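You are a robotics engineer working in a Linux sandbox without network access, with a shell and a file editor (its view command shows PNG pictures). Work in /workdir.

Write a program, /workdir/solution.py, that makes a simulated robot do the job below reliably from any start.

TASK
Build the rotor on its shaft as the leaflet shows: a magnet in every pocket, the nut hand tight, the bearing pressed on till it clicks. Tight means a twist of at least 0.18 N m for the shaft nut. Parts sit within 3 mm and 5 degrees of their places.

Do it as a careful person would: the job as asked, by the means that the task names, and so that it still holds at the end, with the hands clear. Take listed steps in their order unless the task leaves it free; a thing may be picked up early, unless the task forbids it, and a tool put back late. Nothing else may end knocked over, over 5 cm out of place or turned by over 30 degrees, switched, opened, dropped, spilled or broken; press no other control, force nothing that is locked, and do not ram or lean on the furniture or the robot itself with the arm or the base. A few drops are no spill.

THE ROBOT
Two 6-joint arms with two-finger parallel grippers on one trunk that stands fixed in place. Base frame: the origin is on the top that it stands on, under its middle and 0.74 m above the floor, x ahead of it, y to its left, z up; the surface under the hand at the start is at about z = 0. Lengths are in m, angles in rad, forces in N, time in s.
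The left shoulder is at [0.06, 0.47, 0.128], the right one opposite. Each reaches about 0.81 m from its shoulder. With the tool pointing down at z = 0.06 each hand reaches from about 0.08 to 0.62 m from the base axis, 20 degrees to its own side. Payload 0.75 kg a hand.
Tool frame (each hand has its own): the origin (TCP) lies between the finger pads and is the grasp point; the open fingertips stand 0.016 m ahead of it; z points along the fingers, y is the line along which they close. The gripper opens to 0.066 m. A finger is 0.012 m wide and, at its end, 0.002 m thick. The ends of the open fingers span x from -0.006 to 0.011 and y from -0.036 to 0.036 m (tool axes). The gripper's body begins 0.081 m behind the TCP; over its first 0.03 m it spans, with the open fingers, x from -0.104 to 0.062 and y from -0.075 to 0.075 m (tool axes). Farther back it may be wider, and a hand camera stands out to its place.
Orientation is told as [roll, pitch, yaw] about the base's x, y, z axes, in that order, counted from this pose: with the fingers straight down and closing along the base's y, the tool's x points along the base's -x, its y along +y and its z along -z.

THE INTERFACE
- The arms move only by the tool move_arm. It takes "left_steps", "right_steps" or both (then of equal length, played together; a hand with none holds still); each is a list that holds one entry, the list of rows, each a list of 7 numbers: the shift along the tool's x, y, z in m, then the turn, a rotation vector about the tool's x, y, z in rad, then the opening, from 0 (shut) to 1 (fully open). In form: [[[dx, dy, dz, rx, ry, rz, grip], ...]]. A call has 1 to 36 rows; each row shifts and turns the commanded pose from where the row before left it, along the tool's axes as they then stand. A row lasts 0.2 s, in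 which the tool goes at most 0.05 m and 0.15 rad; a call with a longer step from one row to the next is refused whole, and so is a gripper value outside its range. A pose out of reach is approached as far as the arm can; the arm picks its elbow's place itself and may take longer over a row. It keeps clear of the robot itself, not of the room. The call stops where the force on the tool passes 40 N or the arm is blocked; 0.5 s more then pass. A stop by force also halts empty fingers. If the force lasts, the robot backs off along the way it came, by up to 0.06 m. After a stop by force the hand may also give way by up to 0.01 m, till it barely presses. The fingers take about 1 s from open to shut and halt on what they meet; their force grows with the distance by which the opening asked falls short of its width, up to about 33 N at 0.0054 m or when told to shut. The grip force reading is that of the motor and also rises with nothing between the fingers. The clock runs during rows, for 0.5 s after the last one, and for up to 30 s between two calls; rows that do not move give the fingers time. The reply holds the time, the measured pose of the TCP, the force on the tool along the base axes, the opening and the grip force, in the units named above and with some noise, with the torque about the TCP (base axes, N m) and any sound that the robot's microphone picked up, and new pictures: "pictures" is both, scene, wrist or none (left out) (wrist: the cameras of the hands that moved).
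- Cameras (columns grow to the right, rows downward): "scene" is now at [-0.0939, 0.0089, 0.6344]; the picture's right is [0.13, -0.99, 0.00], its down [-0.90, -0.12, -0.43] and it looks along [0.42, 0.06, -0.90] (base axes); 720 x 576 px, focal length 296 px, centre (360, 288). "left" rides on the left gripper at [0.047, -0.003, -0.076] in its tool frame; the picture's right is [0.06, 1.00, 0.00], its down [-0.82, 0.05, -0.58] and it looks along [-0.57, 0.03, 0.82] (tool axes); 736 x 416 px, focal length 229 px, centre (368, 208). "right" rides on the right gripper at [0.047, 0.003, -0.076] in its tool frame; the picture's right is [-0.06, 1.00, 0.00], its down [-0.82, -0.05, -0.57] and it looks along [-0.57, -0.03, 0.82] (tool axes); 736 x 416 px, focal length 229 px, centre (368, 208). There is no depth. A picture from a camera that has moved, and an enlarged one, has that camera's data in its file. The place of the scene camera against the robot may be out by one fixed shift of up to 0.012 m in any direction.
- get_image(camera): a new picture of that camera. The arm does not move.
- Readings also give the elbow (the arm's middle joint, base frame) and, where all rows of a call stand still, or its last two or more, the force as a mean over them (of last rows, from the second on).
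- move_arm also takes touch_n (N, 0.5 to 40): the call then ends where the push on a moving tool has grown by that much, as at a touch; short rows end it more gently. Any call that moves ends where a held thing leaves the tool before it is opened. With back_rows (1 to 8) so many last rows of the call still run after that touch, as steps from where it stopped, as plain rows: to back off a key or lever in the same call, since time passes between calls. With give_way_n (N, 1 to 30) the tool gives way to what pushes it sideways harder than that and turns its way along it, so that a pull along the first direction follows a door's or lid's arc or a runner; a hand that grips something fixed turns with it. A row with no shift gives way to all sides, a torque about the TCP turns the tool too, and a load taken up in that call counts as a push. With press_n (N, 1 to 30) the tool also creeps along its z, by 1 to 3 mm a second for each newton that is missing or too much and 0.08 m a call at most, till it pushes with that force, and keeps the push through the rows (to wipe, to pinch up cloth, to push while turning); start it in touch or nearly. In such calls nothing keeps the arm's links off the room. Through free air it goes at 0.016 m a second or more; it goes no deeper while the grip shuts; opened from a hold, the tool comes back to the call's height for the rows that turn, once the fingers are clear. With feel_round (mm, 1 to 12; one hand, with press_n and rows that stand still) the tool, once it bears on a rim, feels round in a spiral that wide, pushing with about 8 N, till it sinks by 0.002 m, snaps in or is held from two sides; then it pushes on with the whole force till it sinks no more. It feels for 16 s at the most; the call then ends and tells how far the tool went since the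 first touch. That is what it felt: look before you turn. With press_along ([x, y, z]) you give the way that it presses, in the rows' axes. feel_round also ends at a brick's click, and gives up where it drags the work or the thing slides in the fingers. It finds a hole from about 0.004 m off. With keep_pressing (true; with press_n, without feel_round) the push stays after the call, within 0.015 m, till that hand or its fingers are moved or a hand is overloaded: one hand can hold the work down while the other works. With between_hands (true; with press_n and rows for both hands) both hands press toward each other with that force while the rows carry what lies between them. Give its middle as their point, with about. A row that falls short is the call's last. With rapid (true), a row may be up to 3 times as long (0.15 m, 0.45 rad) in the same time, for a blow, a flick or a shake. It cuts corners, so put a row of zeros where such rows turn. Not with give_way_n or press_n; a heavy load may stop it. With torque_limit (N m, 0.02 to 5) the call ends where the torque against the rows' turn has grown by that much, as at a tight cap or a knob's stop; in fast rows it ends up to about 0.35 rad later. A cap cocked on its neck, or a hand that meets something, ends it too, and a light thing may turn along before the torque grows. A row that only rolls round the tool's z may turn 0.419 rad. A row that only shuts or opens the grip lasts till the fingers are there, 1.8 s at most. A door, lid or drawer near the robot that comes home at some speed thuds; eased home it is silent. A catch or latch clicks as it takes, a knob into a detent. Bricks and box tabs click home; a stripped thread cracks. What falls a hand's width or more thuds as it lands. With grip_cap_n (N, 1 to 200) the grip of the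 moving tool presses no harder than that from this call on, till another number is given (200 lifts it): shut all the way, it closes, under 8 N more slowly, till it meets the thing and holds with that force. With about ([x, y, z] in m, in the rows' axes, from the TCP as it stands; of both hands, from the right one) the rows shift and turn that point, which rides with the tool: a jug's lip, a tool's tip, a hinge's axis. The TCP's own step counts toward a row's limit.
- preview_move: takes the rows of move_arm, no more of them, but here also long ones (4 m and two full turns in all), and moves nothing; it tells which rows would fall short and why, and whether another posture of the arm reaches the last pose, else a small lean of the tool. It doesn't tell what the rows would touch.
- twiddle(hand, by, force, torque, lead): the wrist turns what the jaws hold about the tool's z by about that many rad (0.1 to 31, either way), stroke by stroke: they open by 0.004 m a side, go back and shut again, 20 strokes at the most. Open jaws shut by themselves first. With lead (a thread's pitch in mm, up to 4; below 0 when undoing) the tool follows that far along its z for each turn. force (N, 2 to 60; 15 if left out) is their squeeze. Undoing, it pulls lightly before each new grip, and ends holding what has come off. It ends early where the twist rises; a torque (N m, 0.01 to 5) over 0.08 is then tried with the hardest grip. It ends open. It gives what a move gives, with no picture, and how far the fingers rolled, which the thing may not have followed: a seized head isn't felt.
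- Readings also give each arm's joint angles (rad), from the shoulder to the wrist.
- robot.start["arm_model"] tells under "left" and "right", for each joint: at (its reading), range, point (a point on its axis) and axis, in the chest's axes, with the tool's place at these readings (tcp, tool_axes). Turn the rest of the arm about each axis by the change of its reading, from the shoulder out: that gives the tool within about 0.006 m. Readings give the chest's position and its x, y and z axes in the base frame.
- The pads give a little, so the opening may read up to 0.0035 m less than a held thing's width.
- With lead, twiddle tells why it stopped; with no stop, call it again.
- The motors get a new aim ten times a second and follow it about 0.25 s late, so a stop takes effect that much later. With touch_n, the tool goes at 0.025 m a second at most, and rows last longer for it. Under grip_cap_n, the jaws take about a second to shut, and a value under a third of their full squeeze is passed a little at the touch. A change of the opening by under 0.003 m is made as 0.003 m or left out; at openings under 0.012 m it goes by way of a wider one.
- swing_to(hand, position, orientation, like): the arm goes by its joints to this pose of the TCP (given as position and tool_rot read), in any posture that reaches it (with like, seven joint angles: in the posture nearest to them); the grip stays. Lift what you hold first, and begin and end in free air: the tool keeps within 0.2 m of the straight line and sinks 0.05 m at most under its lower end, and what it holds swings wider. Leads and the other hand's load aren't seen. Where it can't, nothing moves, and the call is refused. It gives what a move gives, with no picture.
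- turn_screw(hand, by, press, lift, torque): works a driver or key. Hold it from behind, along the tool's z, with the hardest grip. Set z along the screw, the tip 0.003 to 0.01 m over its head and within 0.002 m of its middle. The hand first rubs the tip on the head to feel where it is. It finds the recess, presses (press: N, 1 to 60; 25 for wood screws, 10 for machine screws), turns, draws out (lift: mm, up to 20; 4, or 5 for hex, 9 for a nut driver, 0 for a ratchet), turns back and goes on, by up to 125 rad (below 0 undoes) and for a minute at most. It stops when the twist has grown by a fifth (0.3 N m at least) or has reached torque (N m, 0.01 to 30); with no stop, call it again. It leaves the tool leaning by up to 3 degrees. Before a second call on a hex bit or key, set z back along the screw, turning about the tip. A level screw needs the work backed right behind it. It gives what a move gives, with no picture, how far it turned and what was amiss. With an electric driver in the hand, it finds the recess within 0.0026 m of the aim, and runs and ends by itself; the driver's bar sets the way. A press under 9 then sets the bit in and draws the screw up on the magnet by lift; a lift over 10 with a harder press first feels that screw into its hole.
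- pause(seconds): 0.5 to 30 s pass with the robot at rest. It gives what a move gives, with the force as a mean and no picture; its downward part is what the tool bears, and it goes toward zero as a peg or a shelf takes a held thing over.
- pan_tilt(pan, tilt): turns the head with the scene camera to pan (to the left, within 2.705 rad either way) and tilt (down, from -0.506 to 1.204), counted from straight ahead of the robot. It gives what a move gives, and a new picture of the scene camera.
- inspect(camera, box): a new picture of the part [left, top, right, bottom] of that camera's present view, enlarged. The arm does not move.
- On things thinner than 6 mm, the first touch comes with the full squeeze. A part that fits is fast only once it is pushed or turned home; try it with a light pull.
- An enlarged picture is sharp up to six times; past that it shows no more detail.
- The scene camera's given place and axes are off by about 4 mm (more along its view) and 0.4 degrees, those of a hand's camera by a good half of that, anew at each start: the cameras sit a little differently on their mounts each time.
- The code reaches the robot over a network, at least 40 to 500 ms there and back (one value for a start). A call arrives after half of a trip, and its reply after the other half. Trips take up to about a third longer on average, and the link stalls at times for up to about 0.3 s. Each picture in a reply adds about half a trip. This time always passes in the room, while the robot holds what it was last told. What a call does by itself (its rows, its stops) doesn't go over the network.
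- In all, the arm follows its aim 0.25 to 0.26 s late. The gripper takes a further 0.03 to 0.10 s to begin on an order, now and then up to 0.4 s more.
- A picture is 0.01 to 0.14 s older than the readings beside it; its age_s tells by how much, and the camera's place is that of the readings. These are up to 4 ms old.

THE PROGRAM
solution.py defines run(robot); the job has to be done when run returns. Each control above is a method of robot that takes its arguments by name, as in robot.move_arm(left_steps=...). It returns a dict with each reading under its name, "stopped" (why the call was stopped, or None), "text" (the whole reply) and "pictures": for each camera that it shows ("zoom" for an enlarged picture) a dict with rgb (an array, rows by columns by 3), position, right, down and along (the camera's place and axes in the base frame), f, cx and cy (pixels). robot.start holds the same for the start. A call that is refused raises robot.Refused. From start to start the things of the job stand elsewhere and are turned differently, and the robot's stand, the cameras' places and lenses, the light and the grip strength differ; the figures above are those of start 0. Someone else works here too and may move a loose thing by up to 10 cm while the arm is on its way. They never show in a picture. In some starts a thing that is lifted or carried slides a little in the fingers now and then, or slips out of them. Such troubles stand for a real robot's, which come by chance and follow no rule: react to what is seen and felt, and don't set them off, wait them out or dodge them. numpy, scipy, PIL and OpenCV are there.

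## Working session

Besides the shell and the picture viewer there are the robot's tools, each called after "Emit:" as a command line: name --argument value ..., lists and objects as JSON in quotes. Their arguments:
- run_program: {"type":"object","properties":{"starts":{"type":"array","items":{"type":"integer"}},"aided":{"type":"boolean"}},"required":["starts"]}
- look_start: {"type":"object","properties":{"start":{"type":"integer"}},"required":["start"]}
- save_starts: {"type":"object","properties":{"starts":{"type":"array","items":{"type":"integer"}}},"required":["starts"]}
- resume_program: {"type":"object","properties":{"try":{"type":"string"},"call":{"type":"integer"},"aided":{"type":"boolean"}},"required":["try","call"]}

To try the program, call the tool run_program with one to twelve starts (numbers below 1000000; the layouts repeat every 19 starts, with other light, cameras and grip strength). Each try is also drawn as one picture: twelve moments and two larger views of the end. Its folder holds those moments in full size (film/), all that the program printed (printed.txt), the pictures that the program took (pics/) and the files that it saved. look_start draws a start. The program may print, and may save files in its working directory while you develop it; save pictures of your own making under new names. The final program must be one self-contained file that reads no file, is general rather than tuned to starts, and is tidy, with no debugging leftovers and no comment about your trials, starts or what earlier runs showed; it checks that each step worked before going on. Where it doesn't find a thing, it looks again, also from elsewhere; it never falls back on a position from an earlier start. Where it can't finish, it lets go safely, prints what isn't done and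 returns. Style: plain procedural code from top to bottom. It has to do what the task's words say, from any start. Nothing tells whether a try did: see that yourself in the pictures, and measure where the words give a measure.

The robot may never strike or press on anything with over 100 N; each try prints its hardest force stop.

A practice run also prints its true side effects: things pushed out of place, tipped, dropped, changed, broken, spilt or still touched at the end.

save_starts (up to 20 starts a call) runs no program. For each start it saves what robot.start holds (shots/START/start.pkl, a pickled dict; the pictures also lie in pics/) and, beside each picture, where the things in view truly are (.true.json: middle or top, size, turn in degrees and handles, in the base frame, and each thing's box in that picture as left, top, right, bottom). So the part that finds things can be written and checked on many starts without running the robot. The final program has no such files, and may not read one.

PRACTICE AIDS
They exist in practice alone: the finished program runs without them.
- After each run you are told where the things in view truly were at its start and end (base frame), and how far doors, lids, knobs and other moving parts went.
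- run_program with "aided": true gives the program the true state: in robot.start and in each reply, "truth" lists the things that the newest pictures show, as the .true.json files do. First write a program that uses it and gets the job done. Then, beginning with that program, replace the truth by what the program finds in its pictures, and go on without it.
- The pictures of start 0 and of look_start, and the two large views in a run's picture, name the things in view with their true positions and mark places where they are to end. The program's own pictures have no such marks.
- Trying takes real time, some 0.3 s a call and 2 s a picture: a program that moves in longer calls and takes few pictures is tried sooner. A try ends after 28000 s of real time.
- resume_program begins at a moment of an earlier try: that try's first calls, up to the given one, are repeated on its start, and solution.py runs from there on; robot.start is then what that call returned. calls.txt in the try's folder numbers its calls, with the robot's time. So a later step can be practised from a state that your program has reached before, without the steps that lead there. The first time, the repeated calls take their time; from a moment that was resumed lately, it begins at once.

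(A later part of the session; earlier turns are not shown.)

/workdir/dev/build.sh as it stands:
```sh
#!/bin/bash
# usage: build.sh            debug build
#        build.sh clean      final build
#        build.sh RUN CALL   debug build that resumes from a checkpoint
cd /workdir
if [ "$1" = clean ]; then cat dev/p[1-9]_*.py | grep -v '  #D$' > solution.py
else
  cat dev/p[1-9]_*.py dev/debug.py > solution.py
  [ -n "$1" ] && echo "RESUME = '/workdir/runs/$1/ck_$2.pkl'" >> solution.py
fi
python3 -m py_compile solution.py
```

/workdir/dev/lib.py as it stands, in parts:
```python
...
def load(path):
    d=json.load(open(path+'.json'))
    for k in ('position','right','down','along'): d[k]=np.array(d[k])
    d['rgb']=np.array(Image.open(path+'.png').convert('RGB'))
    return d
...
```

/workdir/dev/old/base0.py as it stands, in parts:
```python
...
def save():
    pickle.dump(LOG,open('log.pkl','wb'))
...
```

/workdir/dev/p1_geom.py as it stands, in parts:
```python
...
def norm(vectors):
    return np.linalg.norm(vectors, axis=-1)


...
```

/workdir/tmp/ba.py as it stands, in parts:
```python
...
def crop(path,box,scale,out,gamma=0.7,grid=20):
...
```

```bash
cd /workdir; dev/build.sh clean; grep -nE 'log\(|state\(|DBG|truth|open\(|pickle|#D' solution.py; awk 'length>120' solution.py | wc -l; wc -l solution.py; python3 - <<'EOF'
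import ast,re
src=open('/workdir/solution.py').read()
t=ast.parse(src)
names=[]
for n in t.body:
    if isinstance(n,(ast.FunctionDef,ast.ClassDef)): names.append(n.name)
    elif isinstance(n,ast.Assign):
        for x in n.targets:
            for y in ast.walk(x):
                if isinstance(y,ast.Name): names.append(y.id)
    elif isinstance(n,(ast.Import,ast.ImportFrom)):
        names+= [a.asname or a.name for a in n.names]
print([n for n in names if len(re.findall(r'\b'+n+r'\b',src))<2])
import collections
print([k for k,v in collections.Counter(names).items() if v>1])
# unused locals / params
for f in ast.walk(t):
    if isinstance(f,ast.FunctionDef):
        loads={x.id for x in ast.walk(f) if isinstance(x,ast.Name) and isinstance(x.ctx,ast.Load)}
        stores={x.id for x in ast.walk(f) if isinstance(x,ast.Name) and isinstance(x.ctx,ast.Store)}|{a.arg for a in f.args.args}
        u=stores-loads-{'_'}
        if u: print(f.name,u)
EOF
python3 -m pyflakes solution.py 2>&1 | head; mkdir -p dev/old/v14; cp dev/p*.py dev/debug.py solution.py dev/old/v14/; sed -n 1,115p solution.py
```

```text
409:    return np.exp(np.average(np.log(good + 0.02), weights=1 / alike.sum(1))) * min(1, 1.5 * seen.mean())
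0
1993 solution.py
['run']
[]
python3.13: No module named pyflakes
"""Builds the rotor on its shaft: disc, stack, six magnets, disc, nut, bearing.

The things are found by fitting their outlines to the head camera's picture. Each arm is calibrated by
looking at the shaft's stand. Then each part is seen again from close by, gripped, seen in the hand,
mounted, and checked in its place. A part that has been moved or has fallen is searched for and stood up.
"""
import re
from contextlib import suppress
from itertools import permutations, product
from types import SimpleNamespace

import cv2
import numpy as np
from scipy.optimize import least_squares
from scipy.spatial import ConvexHull
from scipy.spatial.transform import Rotation


class Trouble(Exception):
    """Something that keeps the job from being finished."""


class Slipped(Exception):
    """The part has left the fingers."""


# ---------------------------------------------------------------- geometry
# A pose is a 4 x 4 matrix. A part's frame has its origin in the middle of its underside.

MM = 0.001
DEG = np.pi / 180
UP = np.array([0.0, 0.0, 1.0])
FINGERS_DOWN = np.diag([-1.0, 1.0, -1.0])
FULL_GAP = 0.066
TIPS = 0.0163  # from the TCP on to the fingertips
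WRIST = 0.2  # from the TCP back to the wrist
STRETCH = 0.6  # the farthest that the wrist goes from the shoulder
CRUISE = 0.175  # the TCP's height on the way, clear of the shaft with any part in the hand


def rot(vector):
    return Rotation.from_rotvec(vector).as_matrix()


def rotvec(matrix):
    return Rotation.from_matrix(matrix[:3, :3]).as_rotvec()


def rz(angle):
    c, s = np.cos(angle), np.sin(angle)
    return np.array([[c, -s, 0], [s, c, 0], [0, 0, 1.0]])


def pose(position=(0, 0, 0), axes=np.eye(3)):
    T = np.eye(4)
    T[:3, :3], T[:3, 3] = axes, position
    return T


def inv(T):
    return pose(-T[:3, :3].T @ T[:3, 3], T[:3, :3].T)


def apply(T, points):
    return np.asarray(points) @ T[:3, :3].T + T[:3, 3]


def shifted(T, shift):
    return pose(T[:3, 3] + shift, T[:3, :3])


def nudged(T, change):
    """The pose shifted by change[:3] and turned about its own origin by change[3:]."""
    return pose(T[:3, 3] + change[:3], rot(change[3:]) @ T[:3, :3])


def difference(A, B):
    """The change that nudges B onto A."""
    return np.r_[A[:3, 3] - B[:3, 3], rotvec(A[:3, :3] @ B[:3, :3].T)]


def heading(T):
    return np.arctan2(T[1, 0] - T[0, 1], T[0, 0] + T[1, 1])


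def lean(T):
    return np.arccos(np.clip(T[2, 2], -1, 1))


def wrap(angle, period=2 * np.pi):
    return (angle + period / 2) % period - period / 2


def norm(vectors):
    return np.linalg.norm(vectors, axis=-1)


def unit(vectors):
    return vectors / np.maximum(norm(vectors), 1e-12)[..., None]


def grid(half, step, heights=(0.0,)):
    """Shifts that fill a level square."""
    side = np.arange(-round(half / step), round(half / step) + 1) * step
    return np.stack(np.meshgrid(side, side, heights), -1).reshape(-1, 3)


# The part of the table that is searched, in square cells.
CELL = 0.16
CELLS = np.array([(x, y, 0) for x in np.arange(-0.04, 0.5, CELL) for y in np.arange(-0.4, 0.41, CELL)])


# ---------------------------------------------------------------- outlines of the parts (sizes in mm)
# An outline has a row for each sample of an edge: its point, its tangent, the side from which it
# is seen, and the colour that grows outward across it (zero where any contrast will do).
```

```bash
cd /workdir; cat dev/p2_models.py dev/p5_look.py | grep -v '  #D$'
```

```text
# ---------------------------------------------------------------- outlines of the parts (sizes in mm)
# An outline has a row for each sample of an edge: its point, its tangent, the side from which it
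# is seen, and the colour that grows outward across it (zero where any contrast will do).

ANY = np.zeros(3)
DARK = np.array([0.58, 0.58, 0.58])
YELLOW = np.array([-0.6, -0.2, 0.8])
RED = np.array([-0.8, 0.6, 0.2])


def level_edge(points, tangents, z, seen, colour):
    count = len(points)
    tangents = np.c_[tangents, np.zeros(count)]
    outward = np.cross(tangents, UP)
    side = {"top": np.tile(UP, (count, 1)), "near": outward, "far": -outward}[seen]
    return np.c_[points * MM, np.full(count, z * MM), tangents, side, np.tile(colour, (count, 1))]


def ring(radius, z, count, seen="top", colour=ANY, at=(0, 0), arc=(0, 360)):
    a = (arc[0] + (np.arange(count) + 0.5) / count * (arc[1] - arc[0])) * DEG
    return level_edge(radius * np.c_[np.cos(a), np.sin(a)] + at, np.c_[-np.sin(a), np.cos(a)], z, seen, colour)


def chain(corners, z, step, seen="top", colour=ANY):
    """Straight level edges from corner to corner, counterclockwise."""
    edges = []
    for a, b in zip(np.array(corners[:-1], float), np.array(corners[1:], float)):
        along = np.linspace(0, 1, max(2, round(norm(b - a) / step)) + 2)[1:-1, None]
        edges.append(level_edge(a + along * (b - a), np.tile(unit(b - a), (len(along), 1)), z, seen, colour))
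    return np.vstack(edges)


def rectangle(hx, hy, z, step, seen="top", colour=ANY, at=(0, 0)):
    return chain(np.array([(hx, -hy), (hx, hy), (-hx, hy), (-hx, -hy), (hx, -hy)]) + at, z, step, seen, colour)


def hexagon(radius, z, step, seen="top", colour=ANY):
    a = np.arange(7) * 60 * DEG
    return chain(radius * np.c_[np.cos(a), np.sin(a)], z, step, seen, colour)


def segment(a, b, count, side, colour=ANY):
    a, b = np.array(a) * MM, np.array(b) * MM
    along = np.linspace(0, 1, count + 2)[1:-1, None]
    return np.c_[a + along * (b - a), np.tile(np.r_[unit(b - a), side, colour], (count, 1))]


def placed(T, edges):
    R = T[:3, :3]
    return np.c_[apply(T, edges[:, :3]), edges[:, 3:6] @ R.T, edges[:, 6:9] @ R.T, edges[:, 9:]]


def repeated(edges, count):
    return np.vstack([placed(pose(axes=rz(2 * np.pi * k / count)), edges) for k in range(count)])


def box_edges(half, step):
    """The edges of a standing box, each of them once for either of its faces."""
    edges, axes = [], np.diag(half)
    for (face, across, along), side, end in product(permutations(axes), (1, -1), (1, -1)):
        middle = side * face + end * across + axes[2]
        edges.append(segment(middle - along, middle + along, round(2 * norm(along) / step), side * unit(face)))
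    return np.vstack(edges)


def cylinder(radius, z0, z1, corners=24):
    """Corner points of a solid."""
    return np.vstack([ring(radius, z, corners, arc=(-180 / corners, 360 - 180 / corners))[:, :3] for z in (z0, z1)])


def cuboid(xs, ys, zs):
    return np.stack(np.meshgrid(xs, ys, zs), -1).reshape(-1, 3) * MM


# The key and all keyways point along their part's x.
STAND_BASE = np.vstack([
    rectangle(54.4, 54.4, 11.7, 9, "far"), rectangle(55, 55, 0, 9, "near"),
    repeated(np.vstack([ring(4.35, 15.2, 14, "far", DARK, (43, 43)), ring(4.35, 12, 14, "near", DARK, (43, 43))]), 4),
    ring(23.9, 12, 36, "near", DARK), ring(23.9, 23.6, 36, "far", DARK)])
STAND_TIP = np.vstack([ring(5.02, 120.5, 24), ring(3.9, 122.1, 16, "near"), ring(6.04, 109.3, 20, "near")])
STAND = np.vstack([STAND_BASE, ring(13, 43.2, 24), STAND_TIP])
STAND_SOLIDS = [(23.5, 12, 24), (17, 26, 33), (13, 34, 43), (9, 44, 98), (6.5, 99, 109), (5.5, 110, 122)]

TRAY = np.vstack([rectangle(42, 72, 13, 9, "far", YELLOW), rectangle(42, 72, 3, 9, "near", YELLOW)])
TRAY_PLATE = cuboid((-44, 44), (-90, 90), (0, 3))
PEG_FOOT = cuboid((-28, 28), (-16, 16), (0, 3))
TRAY_SLOTS = [pose((x * MM, y * MM, 4 * MM)) for y in (50, 0, -50) for x in (-28, 28)]

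DISC_RIM = np.vstack([ring(27, 5.4, 60, "far", YELLOW), ring(27, 0.6, 60, "near", YELLOW)])
DISC_NOTCH = [(8, -2.9), (10.95, -2.9), (10.95, 2.9), (8, 2.9)]
DISC_HOLE = np.vstack([
    edges for z, seen in ((5.45, "near"), (0.26, "far"))
    for edges in (chain(DISC_NOTCH, z, 0.5, seen, -YELLOW), ring(8.33, z, 30, seen, -YELLOW, arc=(25, 335)))])
DISC_KEYWAY = np.vstack([
    DISC_HOLE[DISC_HOLE[:, 0] > 8 * MM], chain([(8.3, -2.95), (11.3, -2.95), (11.3, 2.95), (8.3, 2.95)], 5.6, 0.7)])

STACK_POCKETS = placed(pose(axes=rz(30 * DEG)), repeated(rectangle(2.73, 8.76, 32, 2.2, "top", DARK, (20.74, 0)), 6))
STACK_KEYWAY = chain([(8, -2.62), (10.75, -2.62), (10.75, 2.62), (8, 2.62)], 32, 0.9, "top", DARK)
STACK = np.vstack([
    ring(27, 32, 48), ring(27, 0, 36, "near"), STACK_POCKETS, ring(8.18, 32, 20, "top", DARK, arc=(25, 335))])

NUT = np.vstack([hexagon(13.86, 8.25, 1.6, "far", DARK), hexagon(13.86, 0.75, 1.6, "near", DARK), ring(8.25, 8.25, 30)])
NUT_TOP = hexagon(13, 9, 1.6, "near", DARK)
NUT_CROWN = np.vstack([hexagon(13.86, 8.25, 1.6, "far", DARK), NUT_TOP])

BEARING = np.vstack([ring(16, 9.2, 36, "far"), ring(12.93, 10, 48, "top", RED), ring(9.17, 10, 36, "top", -RED)])

MAGNET_END = rectangle(2.5, 8.5, 31.5, 1)
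MAGNET_HEAD = np.vstack([
    MAGNET_END, repeated(segment((2, -8, 32), (2, 8, 32), 14, (1, 0, 0)), 2),
    *(repeated(segment((2.1, y, 13), (2.1, y, 31.5), 10, (1, 0, 0)), 2) for y in (8.5, -8.5))])
MAGNET_BOX = placed(pose(0.25 * MM * UP), box_edges((2.25, 8.25, 15.75), 1.2))
MAGNET_FACES = repeated(np.vstack([
    *(segment((2.5, y, 0), (2.5, y, 32), 14, (1, 0, 0)) for y in np.linspace(-6.8, 6.8, 7)),
    segment((0, 8.5, 0), (0, 8.5, 32), 28, (0, 1, 0)),
    segment((0, 0, 32), (0, 8, 32), 7, UP), segment((0, 0, 0), (0, 8, 0), 7, -UP)]), 2)
POCKETS = [pose(axes=rz((30 + 60 * k) * DEG)) @ pose((20.74 * MM, 0, 0)) for k in range(6)]


def finger_edges(gap):
    """The fingertips' outline as the hand's camera sees it, in the tool's frame."""
    edges = []
    for side in (1, -1):
        y = side * gap / 2 / MM
        corners = [(14.53, y + side * 14.6, -13.7), (8.48, y + side * 1.25, 16.3),
                   (8.48, y, 16.3), (-1.42, y, 16.3), (-8.17, y, -23.7)]
        for k in (0, 2, 3):
            a, b = corners[k:k + 2][::side]
            edges.append(segment(a, b, 14, (0, 0, -1), DARK))
    return np.vstack(edges)


def finger_solids(gap):
    """Corner points of each finger, in the tool's frame."""
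    sections = [((-1.7, 8.7), 2, 16.5), ((-8.5, 15), 15.5, -14), ((-20, 27), 27, -50), ((-24, 26), 27, -68)]
    return [np.vstack([cuboid(xs, side * (gap / 2 / MM + np.array([0, thick])), [z]) for xs, thick, z in sections])
            for side in (1, -1)]


def kind(name, outline, period, solid, width=0, tips=0, pad=3.5, detail=np.zeros((0, 12))):
    """period: the turn after which the outline repeats (degrees, 0 if round). width: across the grip.
    tips: the fingertips' height over the underside. pad: the part's place along the tool's x.
    detail: more edges, for a close look. A part is sided where it matters which of its faces is up."""
    return SimpleNamespace(name=name, outline=outline, period=period, solid=solid, detail=detail, sided=False,
                           radius=norm(solid[:, :2]).max(), height=solid[:, 2].max(),
                           width=width * MM, tips=tips * MM, pad=pad * MM)


A_STAND = kind("stand", STAND_BASE, 90, cuboid((-55, 55), (-55, 55), (0, 12)))
A_TRAY = kind("tray", TRAY, 180, cuboid((-42, 42), (-72, 72), (0, 13.5)))
A_DISC = kind("disc", DISC_RIM, 0, cylinder(27, 0, 6), 54, 0, detail=DISC_HOLE)
A_STACK = kind("stack", STACK, 60, cylinder(27, 0, 32), 54, 12, detail=STACK_KEYWAY)
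A_MAGNET = kind("magnet", MAGNET_HEAD, 180, cuboid((-2.5, 2.5), (-8.5, 8.5), (0, 32)), 17, 14)
A_NUT = kind("nut", NUT, 60, cylinder(13.86, 0, 9, 6), 24, 1.5, pad=0, detail=NUT_TOP)
A_BEARING = kind("bearing", BEARING, 0, cylinder(16, 0, 10), 32, 1.5)
LOOSE = (A_DISC, A_STACK, A_MAGNET, A_NUT, A_BEARING)
ANY_WAY = {  # outlines that hold however the part lies, and whatever it lies on
    "disc": np.vstack([DISC_RIM, DISC_HOLE[norm(DISC_HOLE[:, :2]) < 8.4 * MM]]) * np.repeat((1, 0), (9, 3)),
    "stack": np.vstack([ring(27, 32, 48), ring(27, 31.8, 48, "near"), ring(27, 0, 48, "near"), ring(8.18, 32, 20)]),
    "magnet": MAGNET_BOX,
    "nut": np.vstack([NUT, NUT_TOP]) * np.repeat((1, 0), (9, 3)),
    "bearing": np.vstack([BEARING, ring(16, 0.8, 36, "near")])}
KEYWAYS = {"disc": DISC_KEYWAY, "stack": STACK_KEYWAY}

# Heights over the table.
PEG = 14 * MM
COLLAR = 43.7 * MM
STACK_FOOT = COLLAR + A_DISC.height
STACK_TOP = STACK_FOOT + A_STACK.height
NUT_SEAT = STACK_TOP + A_DISC.height
THREAD_START = 97 * MM
BEARING_SEAT = 98.5 * MM
BEARING_CATCH = 100.3 * MM  # where the bearing rests before it is pressed
SHAFT_TIP = 122 * MM
PITCH = 1.5 * MM


# ---------------------------------------------------------------- looking at the table


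def scene_view(robot):
    """The table as one enlarged picture, put together from tiles."""
    whole = robot.get_image(camera="scene")["pictures"]["scene"]
    camera, size = camera_pose(whole), np.array(whole["rgb"].shape[1::-1])
    tile = size // 3
    pixels = project(make_view(whole, camera), CELLS[:, None] + grid(CELL / 2, CELL / 2)).reshape(-1, 2)
    low, high = (np.clip(end, 0, size).astype(int) for end in (pixels.min(0) - 10, pixels.max(0)))
    rgb = cv2.resize(whole["rgb"], None, fx=3, fy=3, interpolation=cv2.INTER_CUBIC)
    for u in range(low[0], high[0], tile[0]):
        for v in range(low[1], high[1], tile[1]):
            corner = np.minimum((u, v), size - tile)
            left, top, right, bottom = box = [*map(int, corner), *map(int, corner + tile)]
            zoom = robot.inspect(camera="scene", box=box)["pictures"]["zoom"]
            rgb[3 * top:3 * bottom, 3 * left:3 * right] = cv2.resize(zoom["rgb"], tuple(3 * tile))
    return make_view(dict(rgb=rgb, f=3 * whole["f"], cx=3 * whole["cx"], cy=3 * whole["cy"]), camera)


def hide_sheets(view):
    """Hides the leaflet, whose drawings look like the parts, and other paper.
    Gives, for each sheet, the points of the table that it covers."""
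    points = grid(0.7, 0.004) + (0.3, 0, 0)
    side = int(np.sqrt(len(points)))
    colours = sample(view.image, project(view, points).reshape(side, side, 2))
    against_table = colours / np.median(colours.reshape(-1, 3)[norm(points - (0.15, 0, 0)) < 0.25], 0)
    warmth = against_table[..., 0] / against_table[..., 2]
    white = (against_table[..., 0] > 1.12) & (warmth > 1.1) & (warmth < 1.3) | (colours.min(-1) > 240)
    white &= ((points[:, 0] > 0) & (points[:, 0] < 0.75) & (np.abs(points[:, 1]) < 0.6)).reshape(side, side)
    count, labels, stats, _ = cv2.connectedComponentsWithStats(white.astype(np.uint8))
    sheets = [points[labels.ravel() == k] for k in range(1, count) if stats[k, cv2.CC_STAT_AREA] > 500]
    for sheet in sheets:
        hide(view, sheet)
    return sheets


def coloured_like(view, part, T):
    """Discs and tray are yellow, stack and stand are not. The small parts mirror what is around them."""
    corners = apply(T, part.solid)
    points = corners.mean(0) + (corners - corners.mean(0)) * np.linspace(0.55, 0.85, 6)[:, None, None]
    red, _, blue = sample(view.image, project(view, points)).T
    return part.radius < 0.02 or (np.median(red / blue) > 1.22) == (part is A_DISC or part is A_TRAY)


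def find_in_scene(view, part, count=1, rest=0.0):
    """The places of so many parts of a kind that lie at the height rest, or of fewer if they aren't all seen."""
    pixel = np.clip(part.radius / 14, 1.8 * MM, 4 * MM)
    found = locate(view, part, CELLS + rest * UP, CELL / 2, pixel, count + 5)
    found = [T for share, T in found if share > 0.55 and coloured_like(view, part, T)][:count]
    for T in found:
        hide(view, apply(T, part.solid))
    return found


def hand_view(arm, centre, radius):
    """The enlarged part of the hand camera's picture that shows a ball round the centre."""
    camera, lens = arm.tool @ arm.mount, arm.lens
    size = np.array(lens["rgb"].shape[1::-1])
    point = apply(inv(camera), centre)
    half = size / size[1] * np.clip(1.2 * radius * lens["f"] / point[2], size[1] / 12, size[1] / 2.1)
    middle = np.clip(point[:2] / point[2] * lens["f"] + (lens["cx"], lens["cy"]), half, size - half)
    box = [*map(int, middle - half), *map(int, middle + half)]
    picture = arm.robot.inspect(camera=arm.name, box=box)["pictures"]["zoom"]
    view = make_view(picture, camera)
    for solid in finger_solids(arm.gap):
        hide(view, apply(arm.tool, solid))
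    return view


# ---------------------------------------------------------------- calibration

# Places round the stand to look from: distance, height, and degrees aside from the way to the shoulder.
LOOKOUTS = [(0.06, 0.2, 0), (0.1, 0.17, 40), (0.11, 0.16, -20), (0.17, 0.11, 10), (0.09, 0.19, 20), (0.14, 0.14, -10)]


def measure_mount(arm):
    """Finds where the hand's camera truly sits, from its view of the fingers."""
    view = make_view(arm.robot.get_image(camera=arm.name)["pictures"][arm.name], arm.mount)
    edges = finger_edges(arm.gap)
    T = best_places(view, [pose()], edges, grid(0.009, 0.001, np.arange(-6, 7) * 0.002), 0.0008)[0]
    T = fit(view, T, edges, (5, 5, 5, 0.1, 0.1, 0.2), (2, 1.5, 1, 0.6, 0.5, 0.4))
    if support(view, T, edges)[0] < 0.8:
        return False
    arm.mount = inv(T) @ arm.mount
    return True


def sight_stand(view, stand, doubt):
    """The stand's pose as this view has it, if it is within doubt (m) of where it is expected."""
    edges = unshaded(view, stand, STAND_BASE, STAND_SOLIDS)
    shifts = grid(doubt, 0.002, np.linspace(-0.7, 0.7, 9) * doubt)
    T = best_places(view, turned(stand, range(-12, 13, 3)), thinned(edges, 90), shifts, 0.002)[0]
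    T = fit(view, T, edges, (10, 10, 10, 5, 5, 5), (5, 4, 3, 2, 1.5, 1))
    results = []
    for turn in grid(9 * DEG, 3 * DEG):
        guess = nudged(T, np.r_[0, 0, 0, turn])
        edges = unshaded(view, guess, STAND, STAND_SOLIDS)
        guess = fit(view, guess, edges, (10, 10, 10, 5, 5, 5), (4, 2.5, 1.5, 1, 0.6))
        results.append((*support(view, guess, edges), guess))
    share, seen, T = max(results, key=lambda entry: entry[0])
    return T if share > 0.72 and seen > 80 else None


def solve_offsets(arm, stand, sights):
    """Sets the joints' offsets so that all sights (joints, the stand in the tool's frame) agree."""
    def misses(x):
        arm.offsets, arm.shift = x[:6], x[6:]
        middle = pose((0, 0, 0.06))
        rows = [difference(true_pose(arm, joints) @ seen @ middle, stand @ middle) for joints, seen in sights]
        scaled = np.array(rows) / np.repeat([0.4 * MM, 0.2 * DEG], 3)
        return np.r_[scaled.ravel(), x[:6] / (3 * DEG), x[6:] / (8 * MM, 8 * MM, 2 * MM)]

    misses(least_squares(misses, np.r_[arm.offsets, arm.shift], x_scale=0.01, loss="soft_l1").x)
    arm.tool = true_pose(arm, arm.joints)


def calibrate(arm, stand):
    """Looks at the stand from several sides to learn how the arm's readings are off. Gives the views."""
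    towards_arm = arm.points[1, :2] - stand[:2, 3]
    beyond_reach = max(0, norm(towards_arm) - 0.55)
    sights, views, mounted = [], [], measure_mount(arm)
    for distance, height, aside in LOOKOUTS:
        azimuth = np.arctan2(towards_arm[1], towards_arm[0]) - arm.side * aside * DEG
        move(arm, hand_pose(stand[:3, 3] + rz(azimuth) @ (distance + beyond_reach, 0, height), azimuth + np.pi), rest=3)
        mounted = mounted or measure_mount(arm)
        view = hand_view(arm, stand[:3, 3] + 0.05 * UP, 0.08 if sights else 0.13)
        T = sight_stand(view, stand, 0.016 if sights else 0.05)
        if mounted and T is not None:
            sights.append((arm.joints, inv(arm.tool) @ T))
            view.camera = stand @ inv(T) @ view.camera
            views.append(view)
            solve_offsets(arm, stand, sights)
        if len(sights) == 4:
            break
    if len(sights) < 2:
        raise Trouble("the %s hand's camera does not find the shaft's stand" % arm.name)
    return views


def face_key(stand, views):
    """The stand's pose, turned so that its x points to the key: the dark stripe on the shaft."""
    heights = np.linspace(55, 80, 12)
    shades = []
    for T in turned(stand, (0, 90, 180, 270)):
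        seen = []
        for view in views:
            stripe, middle = (project(view, apply(T, cuboid([r], [0], heights))) for r in (8.6, 0))
            if unit(view.camera[:2, 3] - T[:2, 3]) @ T[:2, 0] > 0.15 and in_sight(view, stripe).all():
                light = np.percentile(sample(view.image, np.array([stripe, middle])), 90)
                seen.append(np.median(sample(view.image, stripe[None])) / light)
        shades.append(np.mean(seen) if seen else 0.8)
    return turned(stand, [90 * np.argmin(shades)])[0]
```

Emit:
run_program --starts '[1036,1037,1038,1039,1040,1041,1042,1043,1044,1045,1046,1047]' --aided false

```text
start 1036: the program ran to its end; ended at 934 s after 524 calls; force stops 0; side effects: none; picture: runs/065_start1036/film.png
truly, at the start (base frame, m): lamination stack middle [0.217, 0.071, 0.016], turned -43.0 degrees; brass end disc middle [0.115, 0.092, 0.017], turned -120.0 degrees; brass end disc middle [0.115, 0.188, 0.017], turned -40.0 degrees; magnet blank middle [0.122, -0.19, 0.02], turned -90.0 degrees; magnet blank middle [0.122, -0.24, 0.02], turned -90.0 degrees; magnet blank middle [0.122, -0.29, 0.02], turned -90.0 degrees; magnet blank middle [0.178, -0.19, 0.02], turned -90.0 degrees; magnet blank middle [0.178, -0.24, 0.02], turned -90.0 degrees; magnet blank middle [0.178, -0.29, 0.02], turned -90.0 degrees; shaft nut middle [0.232, -0.106, 0.005], turned 83.0 degrees; rotor bearing middle [0.063, -0.128, 0.005], turned 157.0 degrees; clipboard middle [0.415, 0.41, 0.009], turned -95.0 degrees; rotor leaflet middle [0.464, -0.009, 0.133], turned -93.0 degrees
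truly, at the end (base frame, m): lamination stack middle [0.15, -0.05, 0.066], turned -90.0 degrees; brass end disc middle [0.15, -0.05, 0.085], turned -91.0 degrees; brass end disc middle [0.15, -0.05, 0.047], turned -92.0 degrees; shaft nut middle [0.15, -0.05, 0.092], turned -136.0 degrees; rotor bearing middle [0.15, -0.05, 0.104], turned -47.0 degrees; clipboard middle [0.415, 0.41, 0.009], turned -95.0 degrees
The nut is tightened with 0.35 N m.
The bearing is home, with a click.

start 1037: the program ran to its end; ended at 920 s after 536 calls; force stops 0; side effects: none; picture: runs/065_start1037/film.png
truly, at the start (base frame, m): lamination stack middle [0.322, 0.173, 0.016], turned 25.0 degrees; brass end disc middle [0.213, 0.141, 0.017], turned -123.0 degrees; brass end disc middle [0.215, 0.238, 0.017], turned -40.0 degrees; magnet blank middle [0.222, -0.14, 0.02], turned -90.0 degrees; magnet blank middle [0.222, -0.19, 0.02], turned -90.0 degrees; magnet blank middle [0.222, -0.24, 0.02], turned -90.0 degrees; magnet blank middle [0.278, -0.14, 0.02], turned -90.0 degrees; magnet blank middle [0.278, -0.19, 0.02], turned -90.0 degrees; magnet blank middle [0.278, -0.24, 0.02], turned -90.0 degrees; shaft nut middle [0.412, -0.149, 0.005], turned 109.0 degrees; rotor bearing middle [0.058, -0.182, 0.005], turned 168.0 degrees; rotor leaflet middle [0.558, 0.004, 0.133], turned -89.0 degrees
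truly, at the end (base frame, m): lamination stack middle [0.25, 0.0, 0.066], turned -91.0 degrees; brass end disc middle [0.25, 0.0, 0.047], turned -91.0 degrees; brass end disc middle [0.25, 0.0, 0.085], turned -90.0 degrees; rotor bearing middle [0.25, 0.0, 0.104], turned 88.0 degrees; clipboard middle [0.515, 0.46, 0.009], turned -95.0 degrees
The nut is tightened with 0.34 N m.
The bearing is home, with a click.

start 1038: the program ran to its end; ended at 1087 s after 717 calls; force stops 0; side effects: none; picture: runs/065_start1038/film.png
truly, at the start (base frame, m): lamination stack middle [0.173, 0.155, 0.016], turned -168.0 degrees; brass end disc middle [0.065, 0.142, 0.017], turned -120.0 degrees; brass end disc middle [0.065, 0.24, 0.017], turned -40.0 degrees; magnet blank middle [0.072, -0.14, 0.02], turned -90.0 degrees; magnet blank middle [0.072, -0.19, 0.02], turned -90.0 degrees; magnet blank middle [0.072, -0.24, 0.02], turned -90.0 degrees; magnet blank middle [0.128, -0.14, 0.02], turned -90.0 degrees; magnet blank middle [0.128, -0.19, 0.02], turned -90.0 degrees; magnet blank middle [0.128, -0.24, 0.02], turned -90.0 degrees; shaft nut middle [0.002, 0.114, 0.005], turned 83.0 degrees; rotor bearing middle [0.241, -0.244, 0.005], turned -166.0 degrees; clipboard middle [0.365, 0.46, 0.009], turned -95.0 degrees
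truly, at the end (base frame, m): lamination stack middle [0.1, 0.0, 0.066], turned -91.0 degrees; brass end disc middle [0.1, 0.0, 0.085], turned -91.0 degrees; rotor bearing middle [0.1, 0.0, 0.104], turned 144.0 degrees; clipboard middle [0.365, 0.46, 0.009], turned -95.0 degrees
The nut is tightened with 0.35 N m.
The bearing is home, with a click.

start 1039: the program ran to its end; ended at 1414 s after 723 calls; force stops 0; side effects: none; picture: runs/065_start1039/film.png
truly, at the start (base frame, m): lamination stack middle [0.206, 0.055, 0.016], turned 51.0 degrees; brass end disc middle [0.065, 0.092, 0.017], turned -120.0 degrees; brass end disc middle [0.065, 0.188, 0.017], turned -40.0 degrees; magnet blank middle [0.072, -0.19, 0.02], turned -90.0 degrees; magnet blank middle [0.072, -0.24, 0.02], turned -90.0 degrees; magnet blank middle [0.072, -0.29, 0.02], turned -90.0 degrees; magnet blank middle [0.128, -0.19, 0.02], turned -90.0 degrees; magnet blank middle [0.128, -0.24, 0.02], turned -90.0 degrees; magnet blank middle [0.128, -0.29, 0.02], turned -90.0 degrees; shaft nut middle [0.211, -0.283, 0.005], turned -143.0 degrees; rotor bearing middle [0.228, -0.351, 0.005], turned -149.0 degrees; clipboard middle [0.365, 0.41, 0.009], turned -95.0 degrees; rotor leaflet middle [0.408, -0.009, 0.133], turned -84.0 degrees
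truly, at the end (base frame, m): lamination stack middle [0.1, -0.05, 0.066], turned -88.0 degrees; brass end disc middle [0.1, -0.05, 0.085], turned -87.0 degrees; rotor bearing middle [0.1, -0.05, 0.104], turned 101.0 degrees; clipboard middle [0.365, 0.41, 0.009], turned -95.0 degrees
The nut is tightened with 0.35 N m.
The bearing is home, with a click.

start 1040: the program ran to its end; ended at 981 s after 578 calls; force stops 0; side effects: none; picture: runs/065_start1040/film.png
truly, at the start (base frame, m): lamination stack middle [0.274, 0.128, 0.016], turned -19.0 degrees; brass end disc middle [0.165, 0.092, 0.017], turned -120.0 degrees; brass end disc middle [0.165, 0.188, 0.017], turned -40.0 degrees; magnet blank middle [0.172, -0.19, 0.02], turned -90.0 degrees; magnet blank middle [0.172, -0.24, 0.02], turned -90.0 degrees; magnet blank middle [0.172, -0.29, 0.02], turned -90.0 degrees; magnet blank middle [0.228, -0.19, 0.02], turned -90.0 degrees; magnet blank middle [0.228, -0.24, 0.02], turned -90.0 degrees; magnet blank middle [0.228, -0.29, 0.02], turned -90.0 degrees; shaft nut middle [0.14, 0.022, 0.005], turned -144.0 degrees; rotor bearing middle [0.335, -0.379, 0.005], turned -127.0 degrees; clipboard middle [0.465, 0.41, 0.009], turned -95.0 degrees; rotor leaflet middle [0.452, -0.073, 0.133], turned -95.0 degrees
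truly, at the end (base frame, m): lamination stack middle [0.2, -0.05, 0.066], turned -92.0 degrees; brass end disc middle [0.2, -0.05, 0.085], turned -90.0 degrees; brass end disc middle [0.2, -0.05, 0.047], turned -93.0 degrees; rotor bearing middle [0.2, -0.05, 0.104], turned 103.0 degrees; clipboard middle [0.465, 0.41, 0.009], turned -95.0 degrees; rotor leaflet middle [0.452, -0.073, 0.133], turned -95.0 degrees
The nut is tightened with 0.34 N m.
The bearing is home, with a click.

start 1041: the program ran to its end; ended at 889 s after 541 calls; force stops 0; side effects: none; picture: runs/065_start1041/film.png
truly, at the start (base frame, m): lamination stack middle [0.357, 0.018, 0.016], turned 147.0 degrees; brass end disc middle [0.215, 0.142, 0.017], turned -120.0 degrees; brass end disc middle [0.215, 0.238, 0.017], turned -40.0 degrees; magnet blank middle [0.222, -0.14, 0.02], turned -90.0 degrees; magnet blank middle [0.222, -0.19, 0.02], turned -90.0 degrees; magnet blank middle [0.222, -0.24, 0.02], turned -90.0 degrees; magnet blank middle [0.278, -0.14, 0.02], turned -90.0 degrees; magnet blank middle [0.278, -0.19, 0.02], turned -90.0 degrees; magnet blank middle [0.278, -0.24, 0.02], turned -90.0 degrees; shaft nut middle [0.368, -0.286, 0.005], turned 49.0 degrees; rotor bearing middle [0.119, -0.108, 0.005], turned 40.0 degrees; clipboard middle [0.515, 0.46, 0.009], turned -95.0 degrees; rotor leaflet middle [0.535, 0.067, 0.133], turned -95.0 degrees
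truly, at the end (base frame, m): lamination stack middle [0.25, 0.0, 0.066], turned -90.0 degrees; brass end disc middle [0.25, 0.0, 0.047], turned -90.0 degrees; brass end disc middle [0.25, 0.0, 0.085], turned -91.0 degrees; rotor bearing middle [0.25, 0.0, 0.104], turned 10.0 degrees; clipboard middle [0.515, 0.46, 0.009], turned -95.0 degrees
The nut is tightened with 0.37 N m.
The bearing is home, with a click.

start 1042: the program ran to its end; ended at 981 s after 626 calls; force stops 0; side effects: none; picture: runs/065_start1042/film.png
truly, at the start (base frame, m): lamination stack middle [0.018, 0.264, 0.016], turned 97.0 degrees; brass end disc middle [0.114, 0.144, 0.017], turned -116.0 degrees; brass end disc middle [0.115, 0.238, 0.017], turned -40.0 degrees; magnet blank middle [0.122, -0.14, 0.02], turned -90.0 degrees; magnet blank middle [0.122, -0.19, 0.02], turned -90.0 degrees; magnet blank middle [0.122, -0.24, 0.02], turned -90.0 degrees; magnet blank middle [0.178, -0.14, 0.02], turned -90.0 degrees; magnet blank middle [0.178, -0.19, 0.02], turned -90.0 degrees; magnet blank middle [0.178, -0.24, 0.02], turned -90.0 degrees; shaft nut middle [0.206, 0.066, 0.005], turned 176.0 degrees; rotor bearing middle [0.247, -0.266, 0.005], turned 11.0 degrees; rotor leaflet middle [0.458, 0.04, 0.133], turned -103.0 degrees
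truly, at the end (base frame, m): lamination stack middle [0.15, 0.0, 0.066], turned -94.0 degrees; brass end disc middle [0.15, 0.0, 0.047], turned -93.0 degrees; brass end disc middle [0.15, 0.0, 0.085], turned -90.0 degrees; rotor bearing middle [0.15, 0.0, 0.104], turned -69.0 degrees; clipboard middle [0.415, 0.46, 0.009], turned -95.0 degrees
The nut is tightened with 0.33 N m.
The bearing is home, with a click.

start 1043: the program ran to its end; ended at 972 s after 572 calls; force stops 0; side effects: none; picture: runs/065_start1043/film.png
truly, at the start (base frame, m): lamination stack middle [0.283, 0.265, 0.016], turned 147.0 degrees; brass end disc middle [0.165, 0.142, 0.017], turned -120.0 degrees; brass end disc middle [0.165, 0.238, 0.017], turned -40.0 degrees; magnet blank middle [0.172, -0.14, 0.02], turned -90.0 degrees; magnet blank middle [0.172, -0.19, 0.02], turned -90.0 degrees; magnet blank middle [0.172, -0.24, 0.02], turned -90.0 degrees; magnet blank middle [0.228, -0.14, 0.02], turned -90.0 degrees; magnet blank middle [0.228, -0.19, 0.02], turned -90.0 degrees; magnet blank middle [0.228, -0.24, 0.02], turned -90.0 degrees; shaft nut middle [0.272, 0.032, 0.005], turned 125.0 degrees; rotor bearing middle [0.019, -0.109, 0.005], turned -141.0 degrees; rotor leaflet middle [0.449, -0.125, 0.133], turned -97.0 degrees
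truly, at the end (base frame, m): lamination stack middle [0.2, 0.0, 0.066], turned -92.0 degrees; brass end disc middle [0.2, 0.0, 0.085], turned -93.0 degrees; brass end disc middle [0.2, 0.0, 0.047], turned -93.0 degrees; shaft nut middle [0.2, 0.0, 0.092], turned -16.0 degrees; rotor bearing middle [0.2, 0.0, 0.104], turned 69.0 degrees; clipboard middle [0.465, 0.46, 0.009], turned -95.0 degrees; rotor leaflet middle [0.449, -0.125, 0.133], turned -97.0 degrees
The nut is tightened with 0.34 N m.
The bearing is home, with a click.

start 1044: the program ran to its end; ended at 1628 s after 997 calls; force stops 0; side effects: none; picture: runs/065_start1044/film.png
truly, at the start (base frame, m): lamination stack middle [0.262, 0.049, 0.016], turned 82.0 degrees; brass end disc middle [0.117, 0.142, 0.017], turned -106.0 degrees; brass end disc middle [0.115, 0.238, 0.017], turned -40.0 degrees; magnet blank middle [0.122, -0.14, 0.02], turned -90.0 degrees; magnet blank middle [0.122, -0.19, 0.02], turned -90.0 degrees; magnet blank middle [0.122, -0.24, 0.02], turned -90.0 degrees; magnet blank middle [0.178, -0.14, 0.02], turned -90.0 degrees; magnet blank middle [0.178, -0.19, 0.02], turned -90.0 degrees; magnet blank middle [0.178, -0.24, 0.02], turned -90.0 degrees; shaft nut middle [-0.024, -0.243, 0.005], turned -52.0 degrees; rotor bearing middle [0.277, -0.251, 0.005], turned 83.0 degrees; clipboard middle [0.415, 0.46, 0.009], turned -95.0 degrees
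truly, at the end (base frame, m): lamination stack middle [0.15, 0.0, 0.066], turned -91.0 degrees; brass end disc middle [0.15, 0.0, 0.085], turned -91.0 degrees; rotor bearing middle [0.15, 0.0, 0.104], turned 3.0 degrees; clipboard middle [0.415, 0.46, 0.009], turned -95.0 degrees
The nut is tightened with 0.33 N m.
The bearing is home, with a click.

start 1045: the program ran to its end; ended at 892 s after 538 calls; force stops 0; side effects: none; picture: runs/065_start1045/film.png
truly, at the start (base frame, m): lamination stack middle [0.351, 0.041, 0.016], turned 68.0 degrees; brass end disc middle [0.215, 0.142, 0.017], turned -120.0 degrees; brass end disc middle [0.215, 0.238, 0.017], turned -40.0 degrees; magnet blank middle [0.222, -0.14, 0.02], turned -90.0 degrees; magnet blank middle [0.222, -0.19, 0.02], turned -90.0 degrees; magnet blank middle [0.222, -0.24, 0.02], turned -90.0 degrees; magnet blank middle [0.278, -0.14, 0.02], turned -90.0 degrees; magnet blank middle [0.278, -0.19, 0.02], turned -90.0 degrees; magnet blank middle [0.278, -0.24, 0.02], turned -90.0 degrees; shaft nut middle [0.348, -0.096, 0.005], turned 174.0 degrees; rotor bearing middle [0.109, -0.245, 0.005], turned -10.0 degrees; clipboard middle [0.515, 0.46, 0.009], turned -95.0 degrees
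truly, at the end (base frame, m): lamination stack middle [0.25, 0.0, 0.066], turned -89.0 degrees; brass end disc middle [0.25, 0.0, 0.047], turned -88.0 degrees; brass end disc middle [0.25, 0.0, 0.085], turned -87.0 degrees; rotor bearing middle [0.25, 0.0, 0.104], turned 20.0 degrees; clipboard middle [0.515, 0.46, 0.009], turned -95.0 degrees
The nut is tightened with 0.35 N m.
The bearing is home, with a click.

start 1046: the program ran to its end; ended at 1072 s after 601 calls; force stops 0; side effects: none; picture: runs/065_start1046/film.png
truly, at the start (base frame, m): lamination stack middle [0.375, -0.094, 0.016], turned 15.0 degrees; brass end disc middle [0.215, 0.142, 0.017], turned -120.0 degrees; brass end disc middle [0.215, 0.238, 0.017], turned -40.0 degrees; magnet blank middle [0.222, -0.14, 0.02], turned -90.0 degrees; magnet blank middle [0.222, -0.19, 0.02], turned -90.0 degrees; magnet blank middle [0.222, -0.24, 0.02], turned -90.0 degrees; magnet blank middle [0.278, -0.14, 0.02], turned -90.0 degrees; magnet blank middle [0.278, -0.19, 0.02], turned -90.0 degrees; magnet blank middle [0.278, -0.24, 0.02], turned -90.0 degrees; shaft nut middle [0.375, 0.137, 0.005], turned -79.0 degrees; rotor bearing middle [0.061, -0.094, 0.005], turned 24.0 degrees; clipboard middle [0.515, 0.46, 0.009], turned -95.0 degrees; rotor leaflet middle [0.525, -0.009, 0.133], turned -89.0 degrees
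truly, at the end (base frame, m): lamination stack middle [0.25, 0.0, 0.066], turned -92.0 degrees; brass end disc middle [0.25, 0.0, 0.085], turned -91.0 degrees; brass end disc middle [0.25, 0.0, 0.047], turned -91.0 degrees; shaft nut middle [0.25, 0.0, 0.092], turned -91.0 degrees; rotor bearing middle [0.25, 0.0, 0.104], turned -86.0 degrees; clipboard middle [0.515, 0.46, 0.009], turned -95.0 degrees
The nut is tightened with 0.33 N m.
The bearing is home, with a click.

start 1047: the program ran to its end; ended at 974 s after 608 calls; force stops 0; side effects: none; picture: runs/065_start1047/film.png
truly, at the start (base frame, m): lamination stack middle [0.249, 0.264, 0.016], turned 140.0 degrees; brass end disc middle [0.114, 0.24, 0.017], turned -127.0 degrees; brass end disc middle [0.115, 0.338, 0.017], turned -40.0 degrees; magnet blank middle [0.122, -0.04, 0.02], turned -90.0 degrees; magnet blank middle [0.122, -0.09, 0.02], turned -90.0 degrees; magnet blank middle [0.122, -0.14, 0.02], turned -90.0 degrees; magnet blank middle [0.178, -0.04, 0.02], turned -90.0 degrees; magnet blank middle [0.178, -0.09, 0.02], turned -90.0 degrees; magnet blank middle [0.178, -0.14, 0.02], turned -90.0 degrees; shaft nut middle [0.107, -0.213, 0.005], turned -80.0 degrees; rotor bearing middle [0.255, 0.038, 0.005], turned -30.0 degrees; rotor leaflet middle [0.43, 0.022, 0.133], turned -92.0 degrees; clipboard middle [0.415, 0.56, 0.009], turned -95.0 degrees
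truly, at the end (base frame, m): lamination stack middle [0.15, 0.1, 0.066], turned -90.0 degrees; brass end disc middle [0.15, 0.1, 0.047], turned -91.0 degrees; brass end disc middle [0.15, 0.1, 0.085], turned -92.0 degrees; rotor bearing middle [0.15, 0.1, 0.104], turned -170.0 degrees; clipboard middle [0.415, 0.56, 0.009], turned -95.0 degrees
The nut is tightened with 0.38 N m.
The bearing is home, with a click.
```

```bash
cd /workdir; for r in runs/065_*; do echo $r pan_tilt=$(grep -c pan_tilt $r/calls.txt) pics=$(ls $r/pics | grep -c png); done; ls runs/065_start1044 runs/065_start1044/film; ls runs/065_start1044/pics | head -20; cat runs/065_start1044/pics/$(ls runs/065_start1044/pics | grep json | sed -n 30p); head -5 runs/065_start1044/calls.txt; cat runs/065_start1044/printed.txt
```

```text
runs/065_start1036 pan_tilt=1 pics=88
runs/065_start1037 pan_tilt=1 pics=88
runs/065_start1038 pan_tilt=3 pics=128
runs/065_start1039 pan_tilt=4 pics=143
runs/065_start1040 pan_tilt=1 pics=90
runs/065_start1041 pan_tilt=1 pics=90
runs/065_start1042 pan_tilt=3 pics=123
runs/065_start1043 pan_tilt=1 pics=95
runs/065_start1044 pan_tilt=6 pics=187
runs/065_start1045 pan_tilt=1 pics=90
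runs/065_start1046 pan_tilt=2 pics=107
runs/065_start1047 pan_tilt=1 pics=99
runs/065_start1044:
calls.txt
film
film.png
pics
printed.txt
solution.py

runs/065_start1044/film:
00_0s.png
01_47s.png
02_116s.png
03_168s.png
04_329s.png
05_508s.png
06_634s.png
07_789s.png
08_1005s.png
09_1208s.png
10_1504s.png
11_1628s.png
000_left.json
000_left.png
000_right.json
000_right.png
000_scene.json
000_scene.png
003_scene.json
003_scene.png
004_scene.json
004_scene.png
005_zoom.json
005_zoom.png
006_zoom.json
006_zoom.png
007_zoom.json
007_zoom.png
008_zoom.json
008_zoom.png
009_zoom.json
009_zoom.png
{"position": [-0.095, -0.0001, 0.633], "right": [-0.0014, -1.0, 0.0], "down": [-0.9127, 0.0013, -0.4086], "along": [0.4086, -0.0006, -0.9127], "f": 907.4, "cx": 81.0, "cy": -210.0, "age_s": 0.02}1 1.8 s move_arm
2 4.0 s move_arm
3 5.1 s pan_tilt
4 5.2 s get_image
5 5.3 s inspect
The nut is tightened with 0.33 N m.
The bearing is home, with a click.
```

View /workdir/runs/065_start1044/film.png

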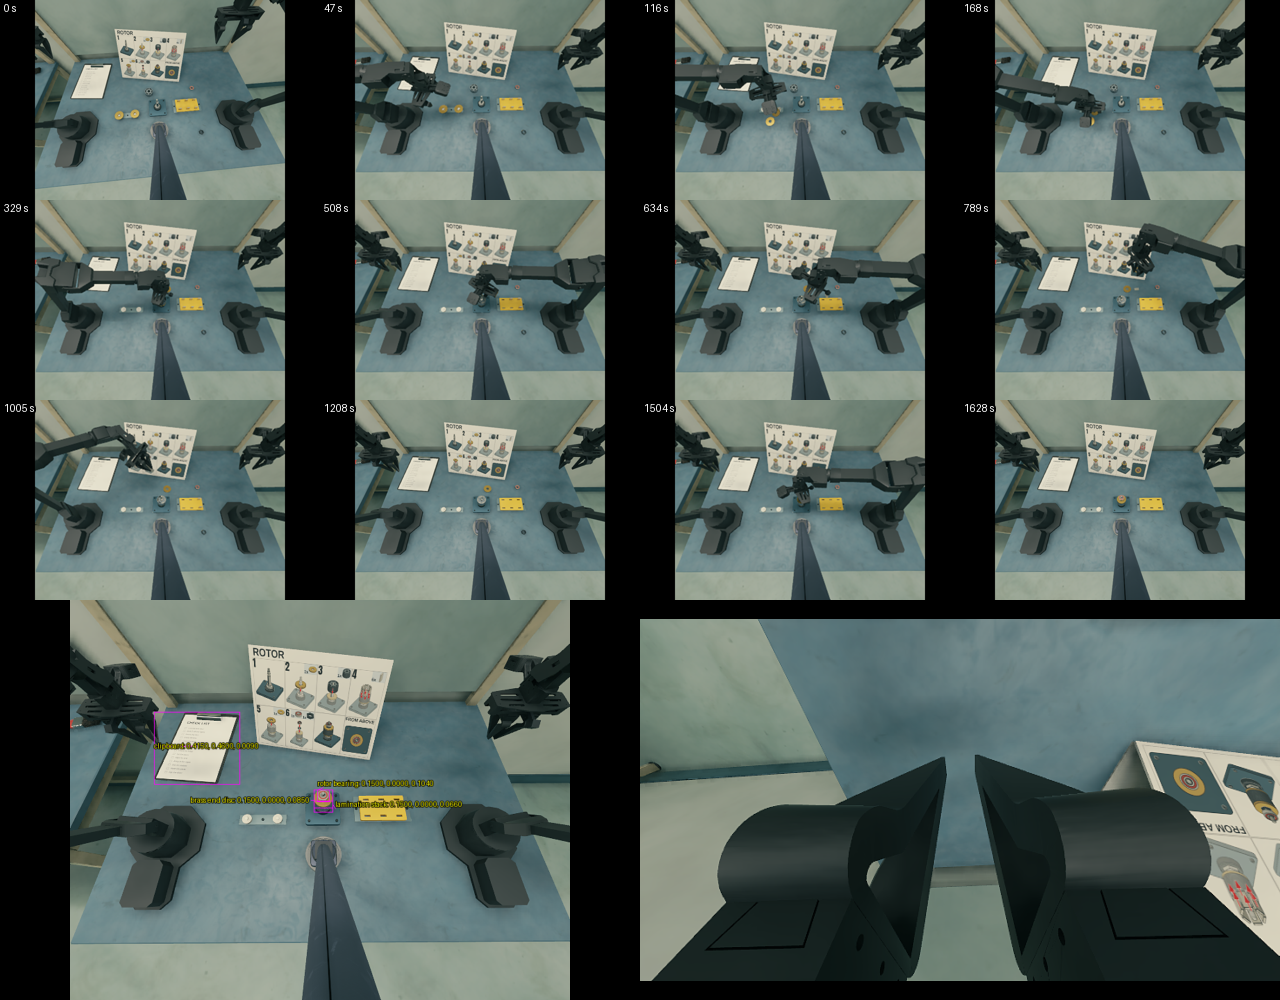

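```bash
cd /workdir; cat > dev/pockets.py <<'EOF'
import sys, glob, json, numpy as np
from PIL import Image, ImageDraw
tiles=[]; ends=[]
for r in sorted(glob.glob('runs/'+sys.argv[1])):
    pics=sorted(glob.glob(r+'/pics/*_zoom.json'))
    info=[]
    for p in pics:
        j=json.load(open(p)); im=Image.open(p[:-4]+'png').convert('RGB')
        if j['position'][2]>0.45: continue
        w,h=im.size; d=np.array(j['along'])+(w/2-j['cx'])/j['f']*np.array(j['right'])+(h/2-j['cy'])/j['f']*np.array(j['down'])
        o=np.array(j['position']); hit=o+d*(0.075-o[2])/d[2]
        a=np.array(im)[h//4:3*h//4, w//2-h//4:w//2+h//4].astype(float)
        info.append((p,hit,np.mean(a[...,0]>1.3*a[...,2]),o[2],im))
    stand=info[-1][1]
    c=[i for i in info if np.linalg.norm(i[1][:2]-stand[:2])<0.05 and i[2]<0.06 and i[3]>0.2]
    p,_,_,_,im=c[-1]
    w,h=im.size; t=im.crop((w//2-h//2-20,0,w//2+h//2+20,h)).resize((380,346)); ImageDraw.Draw(t).text((4,4),r[5:]+' '+p.split('/')[-1][:3],fill='yellow'); tiles.append(t)
    e=Image.open(sorted(glob.glob(r+'/film/*.png'))[-1]).convert('RGB'); W,H=e.size
    e=e.crop((int(W*.2),int(H*.2),int(W*.8),int(H*.7))).resize((500,333)); ImageDraw.Draw(e).text((4,4),r[5:],fill='yellow'); ends.append(e)
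for name,ts,cols in (('/tmp/pockets.png',tiles,4),('/tmp/ends.png',ends,3)):
    w,h=ts[0].size; M=Image.new('RGB',(w*cols,h*((len(ts)+cols-1)//cols)))
    for k,t in enumerate(ts): M.paste(t,(k%cols*w,k//cols*h))
    M.save(name)
EOF
python3 dev/pockets.py '065_*'
```

```text
(no output)
```

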